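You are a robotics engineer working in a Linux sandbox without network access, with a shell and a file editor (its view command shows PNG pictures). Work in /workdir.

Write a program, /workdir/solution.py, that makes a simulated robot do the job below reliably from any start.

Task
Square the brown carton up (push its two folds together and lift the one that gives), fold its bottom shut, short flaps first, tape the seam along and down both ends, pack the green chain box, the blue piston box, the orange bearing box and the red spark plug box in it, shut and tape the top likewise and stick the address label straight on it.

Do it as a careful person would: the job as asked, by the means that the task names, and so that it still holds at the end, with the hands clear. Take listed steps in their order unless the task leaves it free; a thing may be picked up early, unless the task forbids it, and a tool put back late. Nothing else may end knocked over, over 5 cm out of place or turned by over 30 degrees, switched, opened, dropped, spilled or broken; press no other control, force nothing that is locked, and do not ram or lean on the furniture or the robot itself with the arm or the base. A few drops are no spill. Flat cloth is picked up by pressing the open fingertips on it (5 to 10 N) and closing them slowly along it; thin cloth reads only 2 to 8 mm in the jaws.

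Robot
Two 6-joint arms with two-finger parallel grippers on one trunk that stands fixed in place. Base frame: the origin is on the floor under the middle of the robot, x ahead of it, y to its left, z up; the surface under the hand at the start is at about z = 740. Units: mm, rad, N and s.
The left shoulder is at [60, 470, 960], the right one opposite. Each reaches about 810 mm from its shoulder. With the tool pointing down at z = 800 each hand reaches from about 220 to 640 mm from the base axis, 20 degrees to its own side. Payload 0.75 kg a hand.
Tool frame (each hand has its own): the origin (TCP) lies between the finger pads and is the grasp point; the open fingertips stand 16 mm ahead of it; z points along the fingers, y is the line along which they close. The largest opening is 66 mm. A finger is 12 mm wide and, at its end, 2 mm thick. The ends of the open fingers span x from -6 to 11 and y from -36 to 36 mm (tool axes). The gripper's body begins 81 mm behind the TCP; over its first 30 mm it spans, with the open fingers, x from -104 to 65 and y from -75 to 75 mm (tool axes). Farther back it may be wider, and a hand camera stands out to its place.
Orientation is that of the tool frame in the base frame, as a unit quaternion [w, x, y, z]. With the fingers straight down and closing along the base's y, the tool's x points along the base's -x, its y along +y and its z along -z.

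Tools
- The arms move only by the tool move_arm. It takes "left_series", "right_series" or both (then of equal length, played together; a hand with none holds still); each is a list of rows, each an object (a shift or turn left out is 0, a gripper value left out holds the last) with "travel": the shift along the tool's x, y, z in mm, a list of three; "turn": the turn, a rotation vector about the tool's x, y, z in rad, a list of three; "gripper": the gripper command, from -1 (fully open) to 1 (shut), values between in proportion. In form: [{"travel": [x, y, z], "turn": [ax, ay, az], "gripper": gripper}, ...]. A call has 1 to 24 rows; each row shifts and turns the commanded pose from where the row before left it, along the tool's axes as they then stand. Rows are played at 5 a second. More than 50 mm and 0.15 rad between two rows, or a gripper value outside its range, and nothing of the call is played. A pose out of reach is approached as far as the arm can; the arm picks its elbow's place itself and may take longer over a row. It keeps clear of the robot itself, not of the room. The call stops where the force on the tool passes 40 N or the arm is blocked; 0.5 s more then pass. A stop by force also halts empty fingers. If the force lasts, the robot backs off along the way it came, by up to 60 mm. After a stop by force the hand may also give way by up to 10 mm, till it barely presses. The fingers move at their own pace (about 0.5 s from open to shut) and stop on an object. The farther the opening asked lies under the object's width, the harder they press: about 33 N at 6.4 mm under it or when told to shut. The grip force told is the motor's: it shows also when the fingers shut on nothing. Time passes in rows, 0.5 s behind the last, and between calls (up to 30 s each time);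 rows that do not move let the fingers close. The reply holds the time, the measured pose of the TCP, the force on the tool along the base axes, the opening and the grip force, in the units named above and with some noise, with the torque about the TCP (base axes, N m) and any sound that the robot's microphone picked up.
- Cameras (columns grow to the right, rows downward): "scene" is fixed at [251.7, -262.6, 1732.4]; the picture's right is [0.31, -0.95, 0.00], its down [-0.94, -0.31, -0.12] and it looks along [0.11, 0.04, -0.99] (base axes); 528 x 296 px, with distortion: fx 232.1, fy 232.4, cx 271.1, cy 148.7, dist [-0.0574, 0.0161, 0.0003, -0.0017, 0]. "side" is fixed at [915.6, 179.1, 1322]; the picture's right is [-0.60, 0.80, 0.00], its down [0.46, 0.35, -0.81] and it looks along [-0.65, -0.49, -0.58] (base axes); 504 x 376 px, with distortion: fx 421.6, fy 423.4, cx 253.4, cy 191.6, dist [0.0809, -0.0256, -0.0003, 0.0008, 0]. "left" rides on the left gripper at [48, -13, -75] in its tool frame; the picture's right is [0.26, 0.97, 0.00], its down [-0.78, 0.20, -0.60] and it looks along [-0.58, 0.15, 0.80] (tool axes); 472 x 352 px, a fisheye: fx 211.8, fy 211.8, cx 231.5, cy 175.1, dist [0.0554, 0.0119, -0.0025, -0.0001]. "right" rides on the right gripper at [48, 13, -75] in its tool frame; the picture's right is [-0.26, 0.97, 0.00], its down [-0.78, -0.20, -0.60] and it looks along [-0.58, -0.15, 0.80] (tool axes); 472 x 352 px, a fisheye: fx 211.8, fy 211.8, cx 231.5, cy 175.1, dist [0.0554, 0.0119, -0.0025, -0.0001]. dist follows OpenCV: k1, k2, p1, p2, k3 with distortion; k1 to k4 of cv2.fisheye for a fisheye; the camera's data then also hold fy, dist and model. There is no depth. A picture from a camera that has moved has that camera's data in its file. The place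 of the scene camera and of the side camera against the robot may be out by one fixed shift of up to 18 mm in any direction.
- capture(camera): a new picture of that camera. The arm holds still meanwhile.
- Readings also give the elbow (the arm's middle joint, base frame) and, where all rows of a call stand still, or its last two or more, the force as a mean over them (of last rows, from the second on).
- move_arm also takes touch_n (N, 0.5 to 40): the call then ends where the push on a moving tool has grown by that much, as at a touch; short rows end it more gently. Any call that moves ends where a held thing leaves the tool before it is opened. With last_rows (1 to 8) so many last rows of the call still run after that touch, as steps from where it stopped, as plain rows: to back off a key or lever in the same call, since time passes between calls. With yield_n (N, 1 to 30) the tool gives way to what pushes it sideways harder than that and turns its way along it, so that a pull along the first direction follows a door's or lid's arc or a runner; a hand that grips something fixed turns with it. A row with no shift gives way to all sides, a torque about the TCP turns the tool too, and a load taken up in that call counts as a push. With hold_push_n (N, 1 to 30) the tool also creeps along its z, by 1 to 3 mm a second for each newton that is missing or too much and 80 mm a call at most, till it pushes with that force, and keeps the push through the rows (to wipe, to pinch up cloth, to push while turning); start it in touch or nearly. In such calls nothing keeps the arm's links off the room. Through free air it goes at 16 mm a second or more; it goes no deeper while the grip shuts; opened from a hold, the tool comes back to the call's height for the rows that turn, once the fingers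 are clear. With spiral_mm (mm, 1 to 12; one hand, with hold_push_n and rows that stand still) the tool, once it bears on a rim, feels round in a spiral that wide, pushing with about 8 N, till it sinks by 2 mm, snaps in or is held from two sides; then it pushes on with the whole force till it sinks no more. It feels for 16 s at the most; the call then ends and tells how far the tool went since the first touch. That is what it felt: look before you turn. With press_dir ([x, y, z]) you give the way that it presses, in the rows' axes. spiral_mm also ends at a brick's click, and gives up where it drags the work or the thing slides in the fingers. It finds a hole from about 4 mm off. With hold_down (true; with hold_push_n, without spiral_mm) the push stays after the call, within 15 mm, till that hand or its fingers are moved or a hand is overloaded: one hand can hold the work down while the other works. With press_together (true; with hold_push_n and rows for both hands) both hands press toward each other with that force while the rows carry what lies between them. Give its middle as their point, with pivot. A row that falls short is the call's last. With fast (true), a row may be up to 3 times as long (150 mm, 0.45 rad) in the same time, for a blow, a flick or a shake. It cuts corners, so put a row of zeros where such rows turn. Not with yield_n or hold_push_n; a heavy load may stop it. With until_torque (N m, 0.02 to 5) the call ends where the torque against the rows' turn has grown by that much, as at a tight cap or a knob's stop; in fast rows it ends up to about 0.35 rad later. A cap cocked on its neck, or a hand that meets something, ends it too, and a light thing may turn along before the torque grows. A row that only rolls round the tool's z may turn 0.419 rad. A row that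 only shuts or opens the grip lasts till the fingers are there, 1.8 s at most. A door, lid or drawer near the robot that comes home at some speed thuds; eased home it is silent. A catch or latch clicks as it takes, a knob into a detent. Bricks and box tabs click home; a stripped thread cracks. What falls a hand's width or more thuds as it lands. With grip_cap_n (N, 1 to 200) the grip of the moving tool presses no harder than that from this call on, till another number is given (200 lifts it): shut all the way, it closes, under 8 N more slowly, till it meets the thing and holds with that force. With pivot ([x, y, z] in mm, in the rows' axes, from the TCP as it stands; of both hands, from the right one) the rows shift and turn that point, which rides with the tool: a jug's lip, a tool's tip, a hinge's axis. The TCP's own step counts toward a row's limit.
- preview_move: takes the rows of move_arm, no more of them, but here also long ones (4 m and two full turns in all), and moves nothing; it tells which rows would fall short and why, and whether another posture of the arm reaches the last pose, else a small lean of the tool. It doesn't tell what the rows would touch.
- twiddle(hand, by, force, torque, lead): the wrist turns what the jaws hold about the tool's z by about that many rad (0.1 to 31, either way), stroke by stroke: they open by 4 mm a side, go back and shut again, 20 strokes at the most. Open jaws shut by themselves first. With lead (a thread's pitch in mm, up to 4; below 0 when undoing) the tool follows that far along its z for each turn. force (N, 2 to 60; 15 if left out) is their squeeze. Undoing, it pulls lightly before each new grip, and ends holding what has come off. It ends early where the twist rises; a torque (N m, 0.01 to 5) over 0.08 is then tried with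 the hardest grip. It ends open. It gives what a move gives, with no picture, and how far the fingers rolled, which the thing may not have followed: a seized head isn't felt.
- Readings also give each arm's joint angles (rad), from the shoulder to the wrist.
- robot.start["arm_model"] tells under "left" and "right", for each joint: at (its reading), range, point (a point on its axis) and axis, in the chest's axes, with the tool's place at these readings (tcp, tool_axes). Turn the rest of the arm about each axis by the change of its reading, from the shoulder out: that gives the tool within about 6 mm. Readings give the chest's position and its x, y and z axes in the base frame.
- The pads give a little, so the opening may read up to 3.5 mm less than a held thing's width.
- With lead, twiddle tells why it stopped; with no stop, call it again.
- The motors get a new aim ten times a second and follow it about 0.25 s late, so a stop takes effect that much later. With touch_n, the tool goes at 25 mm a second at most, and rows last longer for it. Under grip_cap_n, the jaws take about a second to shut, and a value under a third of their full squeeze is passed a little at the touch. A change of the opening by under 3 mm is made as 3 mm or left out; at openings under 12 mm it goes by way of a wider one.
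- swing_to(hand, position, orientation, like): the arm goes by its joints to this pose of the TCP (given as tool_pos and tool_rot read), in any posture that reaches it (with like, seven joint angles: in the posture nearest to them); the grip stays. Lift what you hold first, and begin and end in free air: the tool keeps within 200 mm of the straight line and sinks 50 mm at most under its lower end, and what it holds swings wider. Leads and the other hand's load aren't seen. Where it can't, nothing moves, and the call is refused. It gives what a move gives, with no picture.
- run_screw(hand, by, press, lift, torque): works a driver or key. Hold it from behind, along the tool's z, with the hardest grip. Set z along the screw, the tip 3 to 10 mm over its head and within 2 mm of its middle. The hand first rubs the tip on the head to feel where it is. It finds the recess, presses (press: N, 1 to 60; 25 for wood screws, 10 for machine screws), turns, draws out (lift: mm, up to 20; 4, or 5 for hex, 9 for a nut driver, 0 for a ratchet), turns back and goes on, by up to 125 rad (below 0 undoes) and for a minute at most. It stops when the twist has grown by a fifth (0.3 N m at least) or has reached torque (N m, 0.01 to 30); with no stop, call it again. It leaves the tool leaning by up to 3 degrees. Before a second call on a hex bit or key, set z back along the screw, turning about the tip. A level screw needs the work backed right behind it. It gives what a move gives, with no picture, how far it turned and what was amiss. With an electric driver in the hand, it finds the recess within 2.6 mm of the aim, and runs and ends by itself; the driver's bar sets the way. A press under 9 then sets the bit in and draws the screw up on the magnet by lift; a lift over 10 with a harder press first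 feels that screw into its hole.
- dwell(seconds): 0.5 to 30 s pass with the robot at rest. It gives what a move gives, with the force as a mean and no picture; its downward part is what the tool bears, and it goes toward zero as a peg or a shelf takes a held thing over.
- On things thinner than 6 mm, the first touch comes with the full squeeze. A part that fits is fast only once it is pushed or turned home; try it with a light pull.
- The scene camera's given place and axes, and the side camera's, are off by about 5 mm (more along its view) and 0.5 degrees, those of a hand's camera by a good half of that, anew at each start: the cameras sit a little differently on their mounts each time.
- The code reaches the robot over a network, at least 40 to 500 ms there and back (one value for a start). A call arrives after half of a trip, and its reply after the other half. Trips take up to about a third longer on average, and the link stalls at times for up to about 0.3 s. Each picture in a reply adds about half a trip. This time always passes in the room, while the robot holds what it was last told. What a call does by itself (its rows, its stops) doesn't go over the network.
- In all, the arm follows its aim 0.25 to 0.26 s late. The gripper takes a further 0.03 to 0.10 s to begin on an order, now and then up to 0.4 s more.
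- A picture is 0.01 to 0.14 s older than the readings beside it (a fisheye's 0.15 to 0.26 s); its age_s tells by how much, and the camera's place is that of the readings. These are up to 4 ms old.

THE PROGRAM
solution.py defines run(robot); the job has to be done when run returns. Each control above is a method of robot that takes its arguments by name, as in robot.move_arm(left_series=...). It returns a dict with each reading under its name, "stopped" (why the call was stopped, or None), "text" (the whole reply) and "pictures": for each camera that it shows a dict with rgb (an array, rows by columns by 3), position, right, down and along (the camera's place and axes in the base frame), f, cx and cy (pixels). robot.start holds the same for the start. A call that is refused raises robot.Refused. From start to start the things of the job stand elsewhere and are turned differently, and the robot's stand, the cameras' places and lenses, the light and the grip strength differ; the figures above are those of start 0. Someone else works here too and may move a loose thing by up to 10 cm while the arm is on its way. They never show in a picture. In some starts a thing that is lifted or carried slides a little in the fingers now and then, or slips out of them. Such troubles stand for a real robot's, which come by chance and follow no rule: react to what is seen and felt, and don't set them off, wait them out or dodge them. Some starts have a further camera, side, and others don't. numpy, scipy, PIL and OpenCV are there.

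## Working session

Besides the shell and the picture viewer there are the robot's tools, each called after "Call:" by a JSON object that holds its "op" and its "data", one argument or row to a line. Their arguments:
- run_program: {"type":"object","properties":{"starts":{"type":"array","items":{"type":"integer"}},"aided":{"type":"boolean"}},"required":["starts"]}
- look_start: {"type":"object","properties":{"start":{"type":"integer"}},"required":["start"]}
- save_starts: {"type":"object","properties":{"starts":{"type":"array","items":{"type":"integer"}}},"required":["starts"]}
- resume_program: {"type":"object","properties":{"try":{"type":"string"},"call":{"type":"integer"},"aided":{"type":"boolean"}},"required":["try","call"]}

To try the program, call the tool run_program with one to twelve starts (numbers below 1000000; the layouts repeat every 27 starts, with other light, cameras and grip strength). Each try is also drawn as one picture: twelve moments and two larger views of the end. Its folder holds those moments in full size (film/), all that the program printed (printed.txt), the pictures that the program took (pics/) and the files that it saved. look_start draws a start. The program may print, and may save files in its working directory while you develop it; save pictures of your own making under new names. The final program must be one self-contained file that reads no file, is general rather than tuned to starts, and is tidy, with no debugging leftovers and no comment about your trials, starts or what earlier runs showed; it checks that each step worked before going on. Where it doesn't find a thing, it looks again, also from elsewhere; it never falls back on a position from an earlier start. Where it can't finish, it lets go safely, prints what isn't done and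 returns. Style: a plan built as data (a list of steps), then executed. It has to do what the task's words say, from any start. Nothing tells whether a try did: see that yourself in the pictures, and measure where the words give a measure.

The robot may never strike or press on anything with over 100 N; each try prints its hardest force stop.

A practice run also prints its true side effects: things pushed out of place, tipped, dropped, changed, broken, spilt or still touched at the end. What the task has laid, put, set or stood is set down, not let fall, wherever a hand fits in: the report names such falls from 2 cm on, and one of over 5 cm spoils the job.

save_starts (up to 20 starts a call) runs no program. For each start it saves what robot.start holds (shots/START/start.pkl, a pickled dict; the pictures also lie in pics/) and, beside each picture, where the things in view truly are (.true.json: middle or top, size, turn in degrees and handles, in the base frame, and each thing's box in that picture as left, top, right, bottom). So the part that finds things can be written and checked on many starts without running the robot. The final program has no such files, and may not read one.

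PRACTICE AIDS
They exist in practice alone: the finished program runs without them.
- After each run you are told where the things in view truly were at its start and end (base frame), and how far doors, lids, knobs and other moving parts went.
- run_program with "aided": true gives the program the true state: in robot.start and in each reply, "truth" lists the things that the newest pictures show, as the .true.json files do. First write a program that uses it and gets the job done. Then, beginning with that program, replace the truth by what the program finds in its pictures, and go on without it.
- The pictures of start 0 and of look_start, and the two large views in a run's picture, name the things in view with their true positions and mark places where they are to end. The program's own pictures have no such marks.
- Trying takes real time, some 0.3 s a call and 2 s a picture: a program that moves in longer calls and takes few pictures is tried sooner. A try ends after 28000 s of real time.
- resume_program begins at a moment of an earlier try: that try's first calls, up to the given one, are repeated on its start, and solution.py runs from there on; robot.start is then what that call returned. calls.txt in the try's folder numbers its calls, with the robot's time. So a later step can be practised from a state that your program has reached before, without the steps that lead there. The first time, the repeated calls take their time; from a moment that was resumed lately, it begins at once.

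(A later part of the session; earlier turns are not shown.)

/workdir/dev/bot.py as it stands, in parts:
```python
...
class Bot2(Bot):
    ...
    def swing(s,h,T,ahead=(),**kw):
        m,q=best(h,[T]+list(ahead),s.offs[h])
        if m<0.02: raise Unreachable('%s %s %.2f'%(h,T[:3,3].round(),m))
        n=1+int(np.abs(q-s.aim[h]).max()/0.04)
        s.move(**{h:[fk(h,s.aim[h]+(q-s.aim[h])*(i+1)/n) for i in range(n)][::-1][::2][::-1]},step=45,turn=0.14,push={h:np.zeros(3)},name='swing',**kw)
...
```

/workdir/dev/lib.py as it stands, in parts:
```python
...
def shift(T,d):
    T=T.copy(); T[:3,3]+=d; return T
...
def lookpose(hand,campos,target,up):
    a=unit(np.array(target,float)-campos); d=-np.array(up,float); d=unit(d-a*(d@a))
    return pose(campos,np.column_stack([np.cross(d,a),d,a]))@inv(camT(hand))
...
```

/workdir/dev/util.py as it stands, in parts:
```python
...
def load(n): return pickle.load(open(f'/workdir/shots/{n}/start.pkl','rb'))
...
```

```bash
cd /workdir; cat dev/lib.py; cat dev/bot.py; cat solution.py
```

```text
import numpy as np, cv2, pickle, os
from scipy.spatial.transform import Rotation as Rot
X,Y,Z=np.eye(3)
SIDE={'right':1,'left':-1}
def unit(v):
    v=np.asarray(v,float); return v/np.linalg.norm(v)
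def rot(axis,a): return Rot.from_rotvec(unit(axis)*a).as_matrix()
def rv(R): return Rot.from_matrix(R).as_rotvec()
def quat(R):
    x,y,z,w=Rot.from_matrix(R).as_quat(); return [float(w),float(x),float(y),float(z)]
def unquat(q): return Rot.from_quat([q[1],q[2],q[3],q[0]]).as_matrix()
def pose(p,R=np.eye(3)):
    T=np.eye(4); T[:3,:3]=R; T[:3,3]=p; return T
def inv(T): return pose(-T[:3,:3].T@T[:3,3],T[:3,:3].T)
def frame(z,x=None,y=None):
    z=unit(z)
    if x is None: x=np.cross(y,z)
    x=np.asarray(x,float); x=unit(x-z*(x@z))
    return np.column_stack([x,np.cross(z,x),z])
def shift(T,d):
    T=T.copy(); T[:3,3]+=d; return T
def between(A,B,t): return pose(A[:3,3]*(1-t)+B[:3,3]*t, A[:3,:3]@Rot.from_rotvec(rv(A[:3,:3].T@B[:3,:3])*t).as_matrix())
def rx(a): c,s=np.cos(a),np.sin(a); return np.array([[1,0,0],[0,c,-s],[0,s,c]])
def ry(a): c,s=np.cos(a),np.sin(a); return np.array([[c,0,s],[0,1,0],[-s,0,c]])
def rz(a): c,s=np.cos(a),np.sin(a); return np.array([[c,-s,0],[s,c,0],[0,0,1]])
LO=np.array([-3.054,-1.815,0.035,-3.054,-1.8326,-3.054]); HI=np.array([3.054,1.2217,3.1067,3.054,2.199,3.054])
FLANGE=np.array([[0,0,1.],[0,1,0],[-1,0,0]])
def chain(hand,q):
    s=SIDE[hand]; S=np.array([60,-470*s,960.])
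    R1=rz(s*q[0]); R2=R1@ry(q[1]); E=S+R2@[60,0,300.]
    R3=R2@ry(q[2]-np.pi/2); W=E+R3@[300.,0,0]
    R4=R3@rx(s*q[3]); R5=R4@ry(q[4]); R6=R5@rx(s*q[5])
    T=pose(W+R6@[200.,0,0],R6@FLANGE)
    axes=[s*Z,R1[:,1],R1[:,1],s*R3[:,0],R4[:,1],s*R5[:,0]]
    return T,[S,S,E,W,W,W],axes
def fk(hand,q): return chain(hand,q)[0]
def jac(hand,q):
    T,pts,axes=chain(hand,q)
    return np.array([np.r_[np.cross(a,T[:3,3]-p),a] for p,a in zip(pts,axes)]).T
def ik(hand,T):
    s=SIDE[hand]; w=T[:3,3]-200*T[:3,2]-[60,-470*s,960.]
    a=np.arctan2(w[1],w[0]); r=np.hypot(w[0],w[1]); d=np.linalg.norm(w); L=np.hypot(60,300)
    if d>=L+300: return []
    up=np.arctan2(w[2],r)+np.arccos(np.clip((L*L+d*d-9e4)/(2*L*d),-1,1))
    fo=np.arctan2(w[2],r)-np.arccos(np.clip((9e4+d*d-L*L)/(600*d),-1,1))
    q2=np.arctan2(300,60)-up; q3=np.pi/2-q2-fo
    M=(rz(a)@ry(-fo)).T@T[:3,:3]@FLANGE.T
    out=[]
    for sg in (1,-1):
        b=sg*np.arccos(np.clip(M[0,0],-1,1))
        q=np.array([s*a,q2,q3,s*np.arctan2(sg*M[1,0],-sg*M[2,0]),b,s*np.arctan2(sg*M[0,1],sg*M[0,2])])
        if np.all(q>=LO) and np.all(q<=HI): out.append(q)
    return out
def camT(hand):
    s=SIDE[hand]
    C=np.column_stack([[-0.2588*s,0.9659,0],[-0.7755,-0.2078*s,-0.5962],[-0.5759,-0.1543*s,0.8028]])
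    return pose([48,13*s,-75.],Rot.from_matrix(C).as_matrix())
def lookpose(hand,campos,target,up):
    a=unit(np.array(target,float)-campos); d=-np.array(up,float); d=unit(d-a*(d@a))
    return pose(campos,np.column_stack([np.cross(d,a),d,a]))@inv(camT(hand))
class Cam:
    def __init__(s,p,T=None):
        s.rgb=p.get('rgb'); s.fish=p.get('model')=='fisheye'
        s.T=pose(p['position'],Rot.from_matrix(np.column_stack([p['right'],p['down'],p['along']])).as_matrix()) if T is None else T
        s.f=np.array([p['f'],p.get('fy',p['f'])]); s.c=np.array([p['cx'],p['cy']]); s.k=np.array(p['dist'],float)
    def proj(s,P,T=None):
        T=s.T if T is None else T
        Q=(np.asarray(P,float)-T[:3,3])@T[:3,:3]; k=s.k
        if s.fish:
            r=np.hypot(Q[...,0],Q[...,1])+1e-9; t=np.arctan2(r,Q[...,2]); t2=t*t
            d=t*(1+t2*(k[0]+t2*(k[1]+t2*(k[2]+t2*k[3]))))/r
            return Q[...,:2]*d[...,None]*s.f+s.c
        x=Q[...,0]/Q[...,2]; y=Q[...,1]/Q[...,2]; r2=x*x+y*y; g=1+r2*(k[0]+r2*(k[1]+r2*k[4]))
        return np.stack([x*g+2*k[2]*x*y+k[3]*(r2+2*x*x),y*g+k[2]*(r2+2*y*y)+2*k[3]*x*y],-1)*s.f+s.c
    def rays(s,uv):
        m=(np.asarray(uv,float)-s.c)/s.f; k=s.k
        if s.fish:
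            d=np.hypot(m[...,0],m[...,1])+1e-9; t=d.copy()
            for _ in range(12):
                t2=t*t; t=d/(1+t2*(k[0]+t2*(k[1]+t2*(k[2]+t2*k[3]))))
            Q=np.concatenate([m*(np.sin(t)/d)[...,None],np.cos(t)[...,None]],-1)
        else:
            x,y=m[...,0],m[...,1]
            for _ in range(12):
                r2=x*x+y*y; g=1+r2*(k[0]+r2*(k[1]+r2*k[4]))
                x,y=(m[...,0]-2*k[2]*x*y-k[3]*(r2+2*x*x))/g,(m[...,1]-k[2]*(r2+2*y*y)-2*k[3]*x*y)/g
            Q=np.stack([x,y,np.ones_like(x)],-1); Q/=np.linalg.norm(Q,axis=-1,keepdims=True)
        return Q@s.T[:3,:3].T
    def at(s,uv,z):
        d=s.rays(uv); return s.T[:3,3]+d*((z-s.T[2,3])/d[...,2])[...,None]
    def ortho(s,x0,x1,y0,y1,z,res=1.):
        xs=np.arange(x1,x0,-res); ys=np.arange(y1,y0,-res)
        P=np.stack(np.broadcast_arrays(xs[:,None],ys[None,:],float(z)),-1)
        uv=s.proj(P).astype(np.float32)
        return cv2.remap(s.rgb,uv[...,0],uv[...,1],cv2.INTER_CUBIC)
class Bot:
    def __init__(s,robot):
        s.robot=robot; s.T={}; s.q={}; s.F={}; s.M={}; s.w={}; s.gf={}; s.hist=[]; s.pics=[]; s.truth={}
        s.logf=open('log.txt','w')
        s.take(robot.start); s.cmd={h:s.T[h].copy() for h in SIDE}
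    def log(s,*a):
        print(*[np.round(x,2) if isinstance(x,(np.ndarray,float)) else x for x in a],file=s.logf,flush=True)
    def take(s,r):
        s.r=r
        if 'left_tool_pos' in r:
            s.clock=r['clock']
            for h in SIDE:
                s.T[h]=pose(r[h+'_tool_pos'],unquat(r[h+'_tool_rot'])); s.q[h]=np.delete(np.array(r[h+'_joint angles']),2)
                s.F[h]=np.array(r.get(h+'_mean force',r[h+'_wrist_force'])); s.M[h]=np.array(r[h+'_ft_torque']); s.w[h]=r[h+'_grip_width']; s.gf[h]=r[h+'_finger_force']
        if r.get('truth'):
            t=r['truth']; t=t['things'] if isinstance(t,dict) else t
            s.truth.update({x['name']:x for x in t}); s.fresh={x['name']:x for x in t}
        return r
    def note(s,what,hands):
        r=s.r; extra=[l for l in r['text'].split('\n') if not any(k in l for k in ['_tool_','_wrist_force','_ft_torque','_grip_width','_finger_force','_joint angles','_elbow','chest ','clock','joints allow','_mean force'])]
        s.log('%.1f'%s.clock,what,*extra)
        for h in hands:
            s.log('    ',h,s.T[h][:3,3],'err',s.T[h][:3,3]-s.cmd[h][:3,3],'rot',np.degrees(rv(s.T[h][:3,:3]@s.cmd[h][:3,:3].T)).round(1),'F',s.F[h],'w',s.w[h],s.gf[h])
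            s.hist.append((h,what,s.cmd[h].copy(),s.T[h].copy(),s.q[h].copy(),s.F[h].copy(),s.M[h].copy(),r['stopped']))
    def swing(s,h,T,like=None):
        kw={} if like is None else dict(like=np.insert(like,2,0).tolist())
        s.take(s.robot.swing_to(hand=h,position=T[:3,3].tolist(),orientation=quat(T[:3,:3]),**kw))
        s.cmd[h]=T.copy(); s.note('swing',[h])
    def move(s,left=None,right=None,grip=None,step=40.,turn=0.14,hold=0,**kw):
        ways={h:(w if isinstance(w,list) else [w]) for h,w in (('left',left),('right',right)) if w is not None}
        grip=grip or {}
        for h in grip: ways.setdefault(h,[s.cmd[h]]*max([1]+[len(w) for w in ways.values()]))
        seq={h:[s.cmd[h]] for h in ways}
        for k in range(len(next(iter(ways.values())))):
            A={h:seq[h][-1] for h in ways}
            n=max(max(np.linalg.norm(ways[h][k][:3,3]-A[h][:3,3])/step,np.linalg.norm(rv(A[h][:3,:3].T@ways[h][k][:3,:3]))/turn) for h in ways)
            n=max(1,int(np.ceil(n-1e-6)))
            for h in ways: seq[h]+=[between(A[h],ways[h][k],(i+1)/n) for i in range(n)]
        for h in ways: seq[h]+=[seq[h][-1]]*hold
        N=len(seq[h])-1
        for i in range(0,N,24):
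            j=min(N,i+24); args={}
            for h in ways:
                rows=[]
                for k in range(i,j):
                    D=inv(seq[h][k])@seq[h][k+1]; row=dict(travel=D[:3,3].round(4).tolist(),turn=rv(D[:3,:3]).round(6).tolist())
                    if h in grip: row['gripper']=float(grip[h])
                    rows.append(row)
                args[h+'_series']=rows
            off={h:s.cmd[h]@inv(s.T[h]) for h in ways}
            r=s.take(s.robot.move_arm(**args,**kw))
            for h in ways: s.cmd[h]=seq[h][j]
            s.note('move',list(ways))
            if r['stopped']:
                s.log('STOPPED',r['stopped'])
                for h in ways: s.cmd[h]=off[h]@s.T[h]
                break
        return r
    def goto(s,n=2,**kw):
        s.move(**kw)
        for _ in range(n):
            s.move(**{h:pose(s.cmd[h][:3,3]+kw[h][:3,3]-s.T[h][:3,3],kw[h][:3,:3]@s.T[h][:3,:3].T@s.cmd[h][:3,:3]) for h in SIDE if h in kw})
    def grip(s,h,g,**kw): return s.move(grip={h:g},hold=1,**kw)
    def cap(s,c,name=''):
        r=s.take(s.robot.capture(camera=c)); p=r['pictures'][c]
        s.pics.append(dict(cam=c,name=name,pic=p,T={h:s.T[h].copy() for h in SIDE},q=dict(s.q),w=dict(s.w),truth=getattr(s,'fresh',None),clock=s.clock))
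        return Cam(p)
    def state(s):
        t=s.fresh
        s.log('  TRUTH',*['%s:%s'%(k[13:].replace(' flap','').replace(' ','_'),v['now']) for k,v in sorted(t.items()) if 'now' in v])
        for k in ('brown carton','brown carton inside','red tape gun','address label'):
            if k in t: s.log('     ',k,{a:b for a,b in t[k].items() if a not in ('name','box')})
    def dump(s): pickle.dump(dict(hist=s.hist,pics=s.pics),open('dump.pkl','wb'))
from vis import *
D=np.radians
import time; T0=time.time()
FRICTION=np.array([5.0,11.5,10.0,4.0,2.5,5.0])/1000
GIVE=np.array([13.0,4.0,3.7,12.0,4.5,12.0])/1000
def sag(hand,q):
    T,pts,ax=chain(hand,q)
    lift=lambda j,V: np.cross(ax[j],V)[2]/1e6
    up,fore,tool=pts[2]-pts[1],pts[3]-pts[2],100*T[:3,2]-12*T[:3,0]
    return np.array([0,lift(1,44*up+44*fore+33*tool),lift(2,30*fore+30*tool),lift(3,70*tool),lift(4,56*tool),lift(5,60*tool)])
def tip(p,z,x=None,y=None):
    R=frame(z,x,y); return pose(np.array(p,float)-16*R[:,2],R)
def margin(h,path,q,off=0):
    m=9
    for A,B in zip(path,path[1:]+path[-1:]):
        n=1+int(max(np.linalg.norm(A[:3,3]-B[:3,3])/30,np.linalg.norm(rv(A[:3,:3].T@B[:3,:3]))/0.1))
        for t in np.arange(n)/n:
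            S=ik(h,between(A,B,t))
            if not S: return -1
            p=min(S,key=lambda p:np.abs(p-q).max())
            if np.abs(p-q).max()>0.6: return -0.5
            q=p; m=min(m,(q-off-LO).min(),(HI-q+off).min(),abs(q[4]))
    return m
def best(h,path,off=0):
    return max([(-2,None)]+[(margin(h,path,q,off)-0.001*abs(q[3]),q) for q in ik(h,path[0]) if q[4]>0],key=lambda e:e[0])
class Unreachable(Exception): pass
class Bot2(Bot):
    def __init__(s,robot,start=None,resume=None):
        s.offs={h:np.zeros(6) for h in SIDE}
        if start is not None:
            C=pickle.load(open('/workdir/dev/cal.pkl','rb')); s.offs={h:C[start,h][:6] for h in SIDE}
        Bot.__init__(s,robot)
        s.sign={h:np.zeros(6) for h in SIDE}; s.aim={h:s.q[h]+s.offs[h] for h in SIDE}; s.push={h:np.zeros(3) for h in SIDE}
        s.qc={h:s.q[h].copy() for h in SIDE}; s.states=[]; s.ncall=0; s.rec=[]
        if resume:
            st=[x for x in pickle.load(open('/workdir/runs/%s/dump.pkl'%resume[0],'rb'))['states'] if x['n']<=resume[1]][-1]
            for k in ('cmd','sign','aim','push','qc','truth','mem'): setattr(s,k,st[k])
            s.ncall=resume[1]
        else: s.mem={}
    def take(s,r):
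        s.ncall=getattr(s,'ncall',0)+1
        return Bot.take(s,r)
    def keep(s):
        import copy
        s.states.append(copy.deepcopy(dict(n=s.ncall,**{k:getattr(s,k) for k in ('cmd','sign','aim','push','qc','truth','mem')})))
    def dump(s): pickle.dump(dict(hist=s.hist,pics=s.pics,states=s.states,rec=s.rec),open('dump.pkl','wb'))
    def at(s,h): return fk(h,s.q[h]+s.offs[h])
    def goal(s,h): return fk(h,s.aim[h])
    def solve(s,h,T,near):
        S=ik(h,T)
        if not S: raise Unreachable('%s %s'%(h,T[:3,3].round()))
        return min(S,key=lambda q:np.abs(q-near).max())
    def order(s,h,q,sign,push):
        r=q-s.offs[h]
        R=fk(h,r)[:3,:3]; w,com,nose=s.mem.get('load'+h,(0,np.zeros(3),np.zeros(3)))
        W=np.r_[push+w*Z,np.cross(R@nose,push)+np.cross(R@com,w*Z)]
        return r+sag(h,r)+FRICTION*sign+GIVE*(jac(h,r).T@W)/1000
    def report(s,what,hands):
        r=s.r; extra=[l for l in r['text'].split('\n') if not any(k in l for k in ['_tool_','_wrist_force','_ft_torque','_grip_width','_finger_force','_joint angles','_elbow','chest ','clock','joints allow','_mean force','stops so far'])]
        o=[]
        for h in hands:
            A=s.at(h); o.append('%s tip %s e%s F%s w%.1f'%(h[0].upper(),(A[:3,3]+16*A[:3,2]).round().astype(int),(A[:3,3]-s.goal(h)[:3,3]).round().astype(int),s.F[h].round().astype(int),s.w[h]))
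            s.rec.append((h,what,s.qc[h].copy(),s.q[h].copy(),s.sign[h].copy(),s.push[h].copy(),s.F[h].copy(),s.M[h].copy(),s.ncall))
        s.log('#%d %.0fs/%.0f'%(s.ncall,s.clock,time.time()-T0),what,*o,*[e[:150] for e in extra]); s.keep()
    def swing(s,h,T,ahead=(),**kw):
        m,q=best(h,[T]+list(ahead),s.offs[h])
        if m<0.02: raise Unreachable('%s %s %.2f'%(h,T[:3,3].round(),m))
        n=1+int(np.abs(q-s.aim[h]).max()/0.04)
        s.move(**{h:[fk(h,s.aim[h]+(q-s.aim[h])*(i+1)/n) for i in range(n)][::-1][::2][::-1]},step=45,turn=0.14,push={h:np.zeros(3)},name='swing',**kw)
    def move(s,left=None,right=None,grip=None,push=None,step=30.,turn=0.11,hold=0,name='move',**kw):
        ways={h:(w if isinstance(w,list) else [w]) for h,w in (('left',left),('right',right)) if w is not None}
        grip=grip or {}; push=push or {}
        for h in list(grip)+list(push): ways.setdefault(h,[s.goal(h)]*max([1]+[len(w) for w in ways.values()]))
        seq={h:[s.goal(h)] for h in ways}
        for k in range(len(next(iter(ways.values())))):
            A={h:seq[h][-1] for h in ways}
            n=max(max(np.linalg.norm(ways[h][k][:3,3]-A[h][:3,3])/step,np.linalg.norm(rv(A[h][:3,:3].T@ways[h][k][:3,:3]))/turn) for h in ways)
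            n=max(1,int(np.ceil(n-1e-6)))
            for h in ways: seq[h]+=[between(A[h],ways[h][k],(i+1)/n) for i in range(n)]
        P={}
        for h in ways:
            q=s.aim[h]; sg=s.sign[h]; P[h]=[(q,sg,s.qc[h],s.cmd[h])]; s.push[h]=np.array(push.get(h,s.push[h]),float)
            for T in seq[h][1:]+[seq[h][-1]]*hold:
                q2=s.solve(h,T,q); sg=np.clip(sg+(q2-q)/0.002,-1,1); q=q2; qc=s.order(h,q,sg,s.push[h]); P[h].append((q,sg,qc,fk(h,qc)))
        N=len(P[h])-1
        for i in range(0,N,24):
            j=min(N,i+24); args={}
            for h in ways:
                rows=[]
                for k in range(i,j):
                    d=inv(P[h][k][3])@P[h][k+1][3]; row=dict(travel=d[:3,3].round(4).tolist(),turn=rv(d[:3,:3]).round(6).tolist())
                    if h in grip: row['gripper']=float(grip[h])
                    rows.append(row)
                args[h+'_series']=rows
            r=s.take(s.robot.move_arm(**args,**kw))
            for h in ways: s.aim[h],s.sign[h],s.qc[h],s.cmd[h]=P[h][j]
            s.report(name,list(ways))
            if r['stopped'] or 'out of reach' in r['text']: raise RuntimeError('stopped')
        return r
    def by(s,h,d,**kw): return s.move(**{h:shift(s.goal(h),d)},**kw)
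    def state(s,cam='scene',name=''):
        s.cap(cam,name); t=s.fresh
        ab=lambda k:''.join(w[0] for w in k.split()[2:] if w!='flap').upper()
        o=['%s:%d'%(ab(k),v['now']) for k,v in sorted(t.items()) if 'now' in v]
        for k in ('brown carton','brown carton inside','red tape gun'):
            if k in t: o.append('| %s %s y%s t%s'%(k.split()[-1],[int(x) for x in t[k].get('centre',t[k].get('top'))],t[k].get('yaw'),t[k].get('tilt')))
        s.log('   pic%d'%(len(s.pics)-1),name,*o)
def runner(go,**kw):
    def run(robot):
        import traceback
        b=Bot2(robot,**kw)
        try: go(b)
        except Exception: b.log(traceback.format_exc()[-600:])
        b.dump()
    return run
def gunpose(t):
    c=np.array(t['centre']); h=np.array(t['handles'][0]); yaw=D(t['yaw']); tilt=D(t['tilt'])
    return c,h
ROLLER=np.array([141.5,-50.5,0])
def gunat(p,travel,psi):
    up=Z*np.cos(D(psi))+travel*np.sin(D(psi)); a=-up; c=np.cross(Z,travel); R=np.column_stack([a,np.cross(c,a),c])
    return pose(p-R@ROLLER,R)
import sys; sys.path.insert(0,'/workdir/dev')
from bot import *
G=pose([439,-456,769],rz(D(10)))
hold=pose([-52,-18,0],frame(-Z,x=X))
def go(b):
    T=G@hold
    b.swing('left',lookpose('left',[400,10,870],[410,-230,830],-Z))
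    b.swing('right',shift(T,Z*100),[T]); b.move(right=T,step=15,hold=1); b.grip('right',1)
    b.by('right',Z*250,step=15,hold=3); b.cap('right'); b.cap('left'); t=b.fresh['red tape gun']; b.log(t)
    H=inv(pose(t['centre'],rz(D(t['yaw']))@ry(D(t['tilt']))))@b.at('right'); b.log(H.round(2)); b.mem['H']=H
    b.mem['loadright']=(3.5,(inv(H)@[20,-5,0,1])[:3],(inv(H)@np.r_[ROLLER,1])[:3])
    tr=unit([-.87,.5,0]); p=np.array([460,-250,753+12.])
    T=lambda s,h,psi:gunat(p+tr*s+Z*h,tr,psi)@H
    def look(name):
        b.cap('left',name); t=b.fresh.get('red tape gun'); E=b.at('right')@inv(H)
        if t: b.log('   gun',name,np.array(t['centre'])-E[:3,3],np.array(t['handles'][0])-(E@[-93.4,-18,0,1])[:3],t['yaw'],t['tilt'],b.M['right'],[(k,b.fresh[k]) for k in b.fresh if 'tape' in k and 'gun' not in k])
    for psi,s0,s1,f in ((30,0,60,10),(60,0,60,6),(0,60,0,12),(0,0,60,22)):
        b.move(right=T(s0,25,psi)); b.move(right=T(s0,0,psi),step=10); b.move(push={'right':-Z*f},hold=3)
        b.move(right=T(s1,0,psi),step=8,hold=1); look('%d'%psi)
        b.move(right=T(s1,25,psi),push={'right':Z*0},step=10)
    look('end')
run=runner(go,start=19)
```

```bash
cd /workdir; cat dev/util.py dev/vis.py dev/truecam.py dev/cal.py dev/s dev/l; cat shots/19/pics/000_scene.true.json | head -c 5000; ls shots/19/pics
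```

```text
import pickle, json, numpy as np, cv2
from PIL import Image
def load(n): return pickle.load(open(f'/workdir/shots/{n}/start.pkl','rb'))
def truth(n):
    import glob
    d={}
    for f in glob.glob(f'/workdir/shots/{n}/pics/*.true.json'):
        for t in json.load(open(f))['things']: d.setdefault(t['name'],t)
    return d
def save(name,img,s=1):
    if s!=1: img=cv2.resize(img,None,fx=s,fy=s,interpolation=cv2.INTER_CUBIC)
    Image.fromarray(img).save('/workdir/v/'+name+'.png')
def grid(imgs,cols):
    h=max(i.shape[0] for i in imgs); w=max(i.shape[1] for i in imgs)
    rows=(len(imgs)+cols-1)//cols
    G=np.zeros((rows*h,cols*w,3),np.uint8)
    for k,i in enumerate(imgs):
        G[k//cols*h:k//cols*h+i.shape[0],k%cols*w:k%cols*w+i.shape[1]]=i
    return G
import glob,sys
def last(): return sorted(glob.glob('/workdir/runs/*'))[-1]
def dump(run=None): return pickle.load(open((run or last())+'/dump.pkl','rb'))
def show(name='a',cols=3,s=1,sel=None,run=None,cam=None,crop=None,flip=False):
    P=dump(run)['pics']; idx=[i for i in (range(len(P)) if sel is None else sel) if cam is None or P[i]['cam'] in cam]
    ims=[]
    for i in idx:
        im=P[i]['pic']['rgb'].copy()
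        if flip and P[i]['cam'] in ('left','right'): im=im[::-1,::-1].copy()
        if crop: im=im[crop[1]:crop[3],crop[0]:crop[2]].copy()
        if s!=1: im=cv2.resize(im,None,fx=s,fy=s,interpolation=cv2.INTER_CUBIC if s>1 else cv2.INTER_AREA)
        cv2.putText(im,'%d %s'%(i,P[i]['name']),(3,14),0,0.5,(255,255,0),1); ims.append(im)
    save(name,grid(ims,cols))
from lib import *
def lab(rgb,blur=0.7):
    im=cv2.cvtColor(rgb.astype(np.float32)/255,cv2.COLOR_RGB2Lab)
    return cv2.GaussianBlur(im,(0,0),blur)
def sample(im,uv):
    uv=np.asarray(uv,np.float32); sh=uv.shape[:-1]; n=int(np.prod(sh)); m=-(-n//512)*512
    f=np.zeros((m,2),np.float32); f[:n]=uv.reshape(-1,2)
    o=cv2.remap(im,f.reshape(-1,512,2),None,cv2.INTER_LINEAR,borderMode=cv2.BORDER_CONSTANT)
    return o.reshape(m,-1)[:n].reshape(sh+im.shape[2:])
def box_edges(T,size,eye):
    s=np.asarray(size,float)/2; e=(eye-T[:3,3])@T[:3,:3]; out=[]
    for a in range(3):
        b,c=(a+1)%3,(a+2)%3
        for i in (-1,1):
            for j in (-1,1):
                if i*e[b]>s[b] or j*e[c]>s[c]:
                    p=np.zeros((2,3)); p[:,a]=[-s[a],s[a]]; p[:,b]=i*s[b]; p[:,c]=j*s[c]; out.append(p@T[:3,:3].T+T[:3,3])
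    return out
def dots(segs,step):
    P=[];D=[]
    for a,b in segs:
        L=np.linalg.norm(b-a); n=max(1,int(L/step)); t=(np.arange(n)+.5)/n
        P.append(a+(b-a)*t[:,None]); D.append(np.tile((b-a)/L,(n,1)))
    return np.concatenate(P),np.concatenate(D)
def normals(cam,P,D,T=None):
    uv=cam.proj(P,T); t=cam.proj(P+D,T)-uv; t/=np.linalg.norm(t,axis=-1,keepdims=True)+1e-9
    return uv,np.stack([-t[...,1],t[...,0]],-1)
def draw(cam,segs,T=None,col=(0,255,255),im=None,s=1):
    im=cv2.resize(cam.rgb,None,fx=s,fy=s,interpolation=cv2.INTER_CUBIC) if im is None else im
    for a,b in segs:
        uv=(cam.proj(np.linspace(a,b,12),T)+.5)*s-.5
        cv2.polylines(im,[(uv*16).clip(-1e5,1e5).astype(np.int32)],False,col,1,cv2.LINE_AA,4)
    return im
from util import *; from vis import *
from scipy.optimize import least_squares
np.set_printoptions(suppress=True,precision=2,linewidth=200)
def scene_edges(tr,eye,carton=True):
    S=[]
    for k,t in tr.items():
        if k.endswith(' box'): S+=box_edges(pose(t['centre'],rz(np.radians(t['yaw']))),t['size'],eye)
        if k=='address label': S+=box_edges(pose(t['centre'],rz(np.radians(t['yaw']))),[76,114,0.01],eye)
        if k=='brown carton' and carton:
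            T=pose(t['centre'],rz(np.radians(t['yaw'])))
            for a,b in [((-100,120,4),(240,120,8)),((-100,-120,4),(240,-120,8)),((-100,-120,4),(-100,120,4)),((240,-120,8),(240,120,8)),((40,50,9),(40,120,9)),((40,-50,9),(40,-120,9))]:
                S.append(np.array([a,b],float)@T[:3,:3].T+T[:3,3])
    return S
def truecam(pic,tr,carton=True):
    c=Cam(pic); L=lab(c.rgb); S=scene_edges(tr,c.T[:3,3],carton); P,D=dots(S,5)
    dark=cv2.dilate(((L[...,0]<25)&(np.hypot(L[...,1],L[...,2])<8)).astype(np.uint8),np.ones((5,5)))
    ok=(1-dark).astype(np.float32); ok[:2]=0; ok[-2:]=0; ok[:,:2]=0; ok[:,-2:]=0
    G=np.dstack([cv2.Sobel(L,-1,1,0,ksize=1),cv2.Sobel(L,-1,0,1,ksize=1)])*ok[...,None]/2
    def T(x): return c.T@pose(x[:3]*200,Rot.from_rotvec(x[3:]).as_matrix())
    def resp(uv,n):
        gx=sample(G[...,:3].copy(),uv); gy=sample(G[...,3:].copy(),uv)
        g=np.linalg.norm(gx*n[...,:1]+gy*n[...,1:],axis=-1); return g/(g+4)
    best=(-1,None)
    g=np.radians(np.arange(-6,6.1,0.6)); 
    for rzv in np.radians(np.arange(-5,5.1,1.25)):
        for a in g:
            xs=[np.array([0,0,0,a,b,rzv]) for b in g]
            un=[normals(c,P[::2],D[::2],T(x)) for x in xs]
            sc=resp(np.array([u[0] for u in un]),np.array([u[1] for u in un])).sum(1); k=sc.argmax()
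            if sc[k]>best[0]: best=(sc[k],xs[k])
    x=best[1]
    for r in (6,5,4,3,2,2):
        uv,n=normals(c,P,D,T(x)); o=np.arange(-r,r+.1,.25)
        R=resp(uv[:,None]+n[:,None]*o[None,:,None],n[:,None]); R=R/(1-R)*np.exp(-o**2/(2*r*r)); k=R.argmax(1); w=R.max(1); w=np.clip(w,0,1.5)*((k>0)&(k<len(o)-1))
        tg=uv+n*o[k][:,None]
        s=least_squares(lambda x:np.r_[((c.proj(P,T(x))-tg)*n).sum(1)*w,x[:3]*10],x,loss='cauchy',f_scale=0.7); x=s.x
    return T(x),S,(w>0.5).sum(),np.median(np.abs(s.fun[:-3][w>0.5]))
if __name__=='__main__':
  out={};ims=[]
  for run in ['../runs/006_start19','../runs/006_start5']:
    tr={}
    for p in dump(run)['pics']: tr.update(p['truth'])
    for i,p in enumerate(dump(run)['pics']):
        Tc,S,n,e=truecam(p['pic'],tr); c=Cam(p['pic'])
        h=p['cam']; Tt=Tc@inv(inv(p['T'][h])@c.T); D=inv(p['T'][h])@Tt
        out[run,i]=(h,p['q'][h],p['T'][h],Tt,n,e)
        if i%4==0:
            print(h,p['q'][h],'dpos',(Tt[:3,3]-p['T'][h][:3,3]).round(1),'drot tool',np.degrees(rv(D[:3,:3])).round(1),n,e.round(2))
        if i%15==0: ims.append(draw(c,S,Tc,im=draw(c,S,col=(255,0,255))))
  pickle.dump(out,open('truecam.pkl','wb')); save('a',grid(ims,3))
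from util import *; from vis import *
from scipy.optimize import least_squares
O=pickle.load(open('truecam.pkl','rb')); C={}
for run in ['../runs/006_start19','../runs/006_start5']:
  for hand in SIDE:
    E=[v for (r,i),v in O.items() if r==run and v[0]==hand and v[4]>300]
    def err(A,B): return np.r_[A[:3,3]-B[:3,3],250*rv(A[:3,:3]@B[:3,:3].T)]/2.5
    def res(x):
        r=[err(T@inv(fk(h,q))@fk(h,q+x[:6])@pose(x[6:9],Rot.from_rotvec(x[9:12]).as_matrix()),Tt) for h,q,T,Tt,_,_ in E]
        return np.r_[np.ravel(r),x[:6]/0.04,x[6:9]/2,x[9:]/0.005]
    x=least_squares(res,np.zeros(12),loss='soft_l1').x; C[int(run.split('start')[1]),hand]=x; print(np.degrees(x[:6]).round(1),x[6:9].round(1),np.degrees(x[9:]).round(1))
pickle.dump(C,open('cal.pkl','wb'))
#!/bin/bash
rm -f /workdir/v/a.png; /workdir/dev/l ${1:-40}; cd /workdir/dev; python3 -c "
from util import *
show(${2:-cam=['side']})" 2>&1 | tail -1
#!/bin/bash
d=${2:-$(ls -d /workdir/runs/* | tail -1)}; echo $d; tail -n ${1:-60} $d/log.txt | cut -c1-220; date +%T
{"time_s": 0.0, "things": [{"name": "brown carton", "centre": [405.0, -80.0, 742.0], "size": [200.0, 101.0, 4.0], "yaw": -90.0, "tilt": 0, "foot_top_z": [740.0, 743.0]}, {"name": "green chain box", "centre": [299.0, 87.0, 751.0], "size": [90.0, 50.0, 22.0], "yaw": -84.0, "tilt": 0, "foot_top_z": [740.0, 762.0], "box": [306, 144, 339, 169]}, {"name": "brown carton inside", "top": [360.0, -80.0, 813.0], "size": [188.0, 128.0], "yaw": -90.0}, {"name": "blue piston box", "centre": [319.0, 219.0, 761.0], "size": [54.0, 54.0, 42.0], "yaw": 156.0, "tilt": 0, "foot_top_z": [740.0, 782.0], "box": [346, 166, 375, 194]}, {"name": "orange bearing box", "centre": [482.0, 279.0, 750.0], "size": [46.0, 46.0, 20.0], "yaw": -90.0, "tilt": 0, "foot_top_z": [740.0, 760.0], "box":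 [351, 228, 370, 250]}, {"name": "red spark plug box", "centre": [361.0, 304.0, 752.0], "size": [85.0, 24.0, 24.0], "yaw": 171.0, "tilt": 0, "foot_top_z": [740.0, 764.0], "box": [370, 191, 392, 219]}, {"name": "address label", "centre": [550.0, 220.0, 815.0], "size": [76.0, 114.0, 0.0], "yaw": -90.0, "tilt": 0, "foot_top_z": [814.0, 816.0], "box": [313, 226, 356, 279]}, {"name": "brown carton left bottom flap", "centre": [323.0, -50.0, 748.0], "handles": [[295.0, -72.0, 749.0]], "moves": "turns", "axis": [0.0, -1.0, 0.03], "pivot": [358.0, -50.0, 748.0], "now": 0.0, "shut_open": [90.0, 0.0], "box": [256, 127, 303, 164]}, {"name": "brown carton front bottom flap", "centre": [319.0, -80.0, 742.0], "handles": [[291.0, -48.0, 742.0]], "moves": "turns", "axis": [0.0, 1.0, 0.0], "pivot": [354.0, -80.0, 742.0], "now": 0.0, "shut_open": [90.0, 0.0], "box": [255, 126, 303, 159]}, {"name": "brown carton left wall", "centre": [405.0, -50.0, 748.0], "moves": "turns", "axis": [-1.0, 0.0, 0.0], "pivot": [405.0, -120.0, 749.0], "now": 2.0, "shut_open": [90.0, 0.0], "box": [241, 146, 294, 192]}, {"name": "brown carton back bottom flap", "centre": [319.0, -220.0, 751.0], "handles": [[291.0, -252.0, 751.0]], "moves": "turns", "axis": [0.0, -1.0, 0.0], "pivot": [354.0, -220.0, 751.0], "now": 0.0, "shut_open": [90.0, 0.0], "box": [200, 101, 263, 135]}, {"name": "brown carton left top flap", "centre": [487.0, -50.0, 748.0], "handles": [[515.0, -50.0, 748.0]], "moves": "turns", "axis": [0.0, 1.0, -0.03], "pivot": [452.0, -50.0, 748.0], "now": 0.0, "shut_open": [90.0, 0.0], "box": [230, 172, 281, 213]}, {"name": "brown carton back wall", "centre": [405.0, -220.0, 751.0], "moves": "turns", "axis": [-1.0, 0.0, 0.0], "pivot": [405.0, -320.0, 749.0], "now": 178.0, "shut_open": [90.0, 0.0], "box":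 [183, 119, 255, 174]}, {"name": "brown carton front top flap", "centre": [491.0, -80.0, 742.0], "handles": [[519.0, -80.0, 742.0]], "moves": "turns", "axis": [0.0, -1.0, 0.0], "pivot": [456.0, -80.0, 742.0], "now": 0.0, "shut_open": [90.0, 0.0], "box": [212, 174, 280, 214]}, {"name": "brown carton back top flap", "centre": [491.0, -220.0, 751.0], "handles": [[519.0, -220.0, 751.0]], "moves": "turns", "axis": [0.0, 1.0, 0.0], "pivot": [456.0, -220.0, 751.0], "now": 0.0, "shut_open": [90.0, 0.0], "box": [173, 147, 239, 193]}, {"name": "label feeder", "centre": [576.0, 220.0, 777.0], "size": [120.0, 118.0, 75.0], "yaw": -90.0, "tilt": 0, "foot_top_z": [740.0, 815.0], "box": [299, 232, 358, 293]}]}000_left.json
000_left.png
000_left.true.json
000_right.json
000_right.png
000_right.true.json
000_scene.json
000_scene.png
000_scene.true.json
000_side.json
000_side.png
000_side.true.json
```

View /workdir/start0/pics/000_side.png

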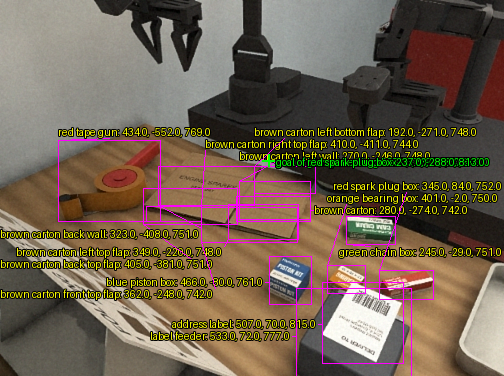

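View /workdir/start0/pics/000_scene.png

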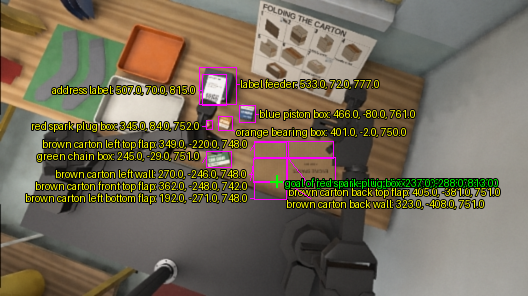

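```bash
cd /workdir; python3 - <<'E'
s=open('solution.py').read()
s=s.replace("""    b.swing('left',lookpose('left',[400,10,870],[410,-230,830],-Z))
    b.swing('right',shift(T,Z*100),[T]); b.move""","""    b.swing('right',shift(T,Z*100),[T])
    b.swing('left',lookpose('left',[400,30,870],[410,-230,830],-Z))
    b.move""")
open('solution.py','w').write(s)
import sys; sys.path.insert(0,'dev')
from util import *
st=load(19)
for h in ('left','right'): print(st[h+'_tool_pos'],st[h+'_joint angles'])
E
ls v
```

```text
[312.3, 167.7, 1056.5] [0.876, 0.129, 0.0, 1.419, 0.002, 1.613, 0.873]
[342.0, -81.9, 968.8] [0.942, 0.459, 0.0, 1.225, 0.002, 1.48, 0.935]
b.png
s0.png
scenes.png
truth.txt
```

Call:
{"op": "run_program", "data": {
  "starts": [19],
  "aided": true
}}

```text
start 19: the program ran to its end; ended at 28 s after 10 calls; force stops 0; side effects: tape gun is still touched; picture: runs/027_start19/film.png
truly, at the start (base frame, mm): brown carton middle [405.0, -80.0, 742.0], turned -90.0 degrees; green chain box middle [299.0, 87.0, 751.0], turned -84.0 degrees; brown carton inside top [360.0, -80.0, 813.0], turned -90.0 degrees; blue piston box middle [319.0, 219.0, 761.0], turned 156.0 degrees; orange bearing box middle [482.0, 279.0, 750.0], turned -90.0 degrees; red spark plug box middle [361.0, 304.0, 752.0], turned 171.0 degrees; address label middle [550.0, 220.0, 815.0], turned -90.0 degrees; brown carton left bottom flap middle [323.0, -50.0, 748.0], turned to 0.0 degrees (shut 90.0, open 0.0); brown carton front bottom flap middle [319.0, -80.0, 742.0], turned to 0.0 degrees (shut 90.0, open 0.0); brown carton left wall middle [405.0, -50.0, 748.0], turned to 2.0 degrees (shut 90.0, open 0.0); brown carton back bottom flap middle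 [319.0, -220.0, 751.0], turned to 0.0 degrees (shut 90.0, open 0.0); brown carton left top flap middle [487.0, -50.0, 748.0], turned to 0.0 degrees (shut 90.0, open 0.0); brown carton back wall middle [405.0, -220.0, 751.0], turned to 178.0 degrees (shut 90.0, open 0.0); brown carton front top flap middle [491.0, -80.0, 742.0], turned to 0.0 degrees (shut 90.0, open 0.0); brown carton back top flap middle [491.0, -220.0, 751.0], turned to 0.0 degrees (shut 90.0, open 0.0); label feeder middle [576.0, 220.0, 777.0], turned -90.0 degrees
truly, at the end (base frame, mm): brown carton middle [405.0, -80.0, 742.0], turned -90.0 degrees; green chain box middle [299.0, 87.0, 751.0], turned -84.0 degrees; brown carton inside top [360.0, -80.0, 813.0], turned -90.0 degrees; blue piston box middle [319.0, 219.0, 761.0], turned 156.0 degrees; orange bearing box middle [482.0, 279.0, 750.0], turned -90.0 degrees; red spark plug box middle [361.0, 304.0, 752.0], turned 171.0 degrees; address label middle [550.0, 220.0, 815.0], turned -90.0 degrees; red tape gun middle [430.0, -428.0, 974.0], turned 9.0 degrees; brown carton left wall middle [405.0, -50.0, 748.0], turned to 2.0 degrees (shut 90.0, open 0.0); brown carton left top flap middle [487.0, -50.0, 748.0], turned to 0.0 degrees (shut 90.0, open 0.0); brown carton left bottom flap middle [323.0, -50.0, 748.0], turned to 0.0 degrees (shut 90.0, open 0.0); brown carton front top flap middle [491.0, -80.0, 742.0], turned to 0.0 degrees (shut 90.0, open 0.0); brown carton front bottom flap middle [319.0, -80.0, 742.0], turned to 0.0 degrees (shut 90.0, open 0.0); brown carton back wall middle [405.0, -220.0, 751.0], turned to 178.0 degrees (shut 90.0, open 0.0); brown carton back top flap middle [491.0, -220.0, 751.0], turned to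 0.0 degrees (shut 90.0, open 0.0); brown carton back bottom flap middle [319.0, -220.0, 751.0], turned to 0.0 degrees (shut 90.0, open 0.0)
truly, parts that move: brown carton left bottom flap turns from 90 (shut) to 0 (open) degrees: 0 at the start, 0 to 0 on the way, 0 at the end; brown carton front bottom flap turns from 90 (shut) to 0 (open) degrees: 0 at the start, 0 to 0 on the way, 0 at the end; brown carton left wall turns from 90 (shut) to 0 (open) degrees: 2 at the start, 2 to 2 on the way, 2 at the end; brown carton back bottom flap turns from 90 (shut) to 0 (open) degrees: 0 at the start, 0 to 0 on the way, 0 at the end; brown carton left top flap turns from 90 (shut) to 0 (open) degrees: 0 at the start, 0 to 0 on the way, 0 at the end; brown carton back wall turns from 90 (shut) to 0 (open) degrees: 178 at the start, 178 to 178 on the way, 178 at the end; brown carton front top flap turns from 90 (shut) to 0 (open) degrees: 0 at the start, 0 to 0 on the way, 0 at the end; brown carton back top flap turns from 90 (shut) to 0 (open) degrees: 0 at the start, 0 to 0 on the way, 0 at the end
```

```bash
cd /workdir; dev/s 40 "cols=3"
```

```text
/workdir/runs/027_start19
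#1 6s/4 swing R tip [ 402 -465  861] e[3 4 4] F[ 9  0 -2] w66.0
#2 7s/6 swing R tip [ 393 -479  858] e[2 3 5] F[10  0 -2] w66.0
#3 13s/12 swing L tip [372 -47 906] e[ 2 -4 14] F[-9  9  1] w66.0
#4 15s/14 swing L tip [409 -75 856] e[ 4 -6 16] F[-9 10  3] w66.0
#5 18s/17 move R tip [ 393 -479  756] e[2 3 3] F[2 0 4] w66.0
#6 20s/20 move R tip [ 393 -479  755] e[2 3 2] F[3 0 5] w21.9
#7 25s/26 move R tip [ 391 -482 1005] e[0 1 2] F[ 2  1 -9] w21.9
{'name': 'red tape gun', 'centre': [423.0, -456.0, 972.0], 'size': [307.0, 125.0, 58.0], 'yaw': 11.0, 'tilt': 54, 'foot_top_z': [830.0, 1115.0], 'handles': [[372.0, -483.0, 1048.0]]}
[[ 5.800e-01  0.000e+00  8.100e-01 -6.083e+01]
 [-3.000e-02 -1.000e+00  2.000e-02 -1.968e+01]
 [ 8.100e-01 -3.000e-02 -5.800e-01 -7.200e-01]
 [ 0.000e+00  0.000e+00  0.000e+00  1.000e+00]]
#10 28s/34 move R tip [ 394 -451 1004] e[  -3 -241   39] F[11 -4 -3] w21.9 right hand out of reach, approached as far as the arm can: row 3 (row 3: joint 6 at its end (1 is at the shoulder); short by 11.0 mm and 0.087 ra
Traceback (most recent call last):
  File "/workdir/dev/bot.py", line 112, in run
    try: go(b)
         ~~^^^
  File "solution.py", line 19, in go
    b.move(right=T(s0,25,psi)); b.move(right=T(s0,0,psi),step=10); b.move(push={'right':-Z*f},hold=3)
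    ~~~~~~^^^^^^^^^^^^^^^^^^^^
  File "/workdir/dev/bot.py", line 98, in move
    if r['stopped'] or 'out of reach' in r['text']: raise RuntimeError('stopped')
                                                    ^^^^^^^^^^^^^^^^^^^^^^^^^^^^^
RuntimeError: stopped

00:01:21
```

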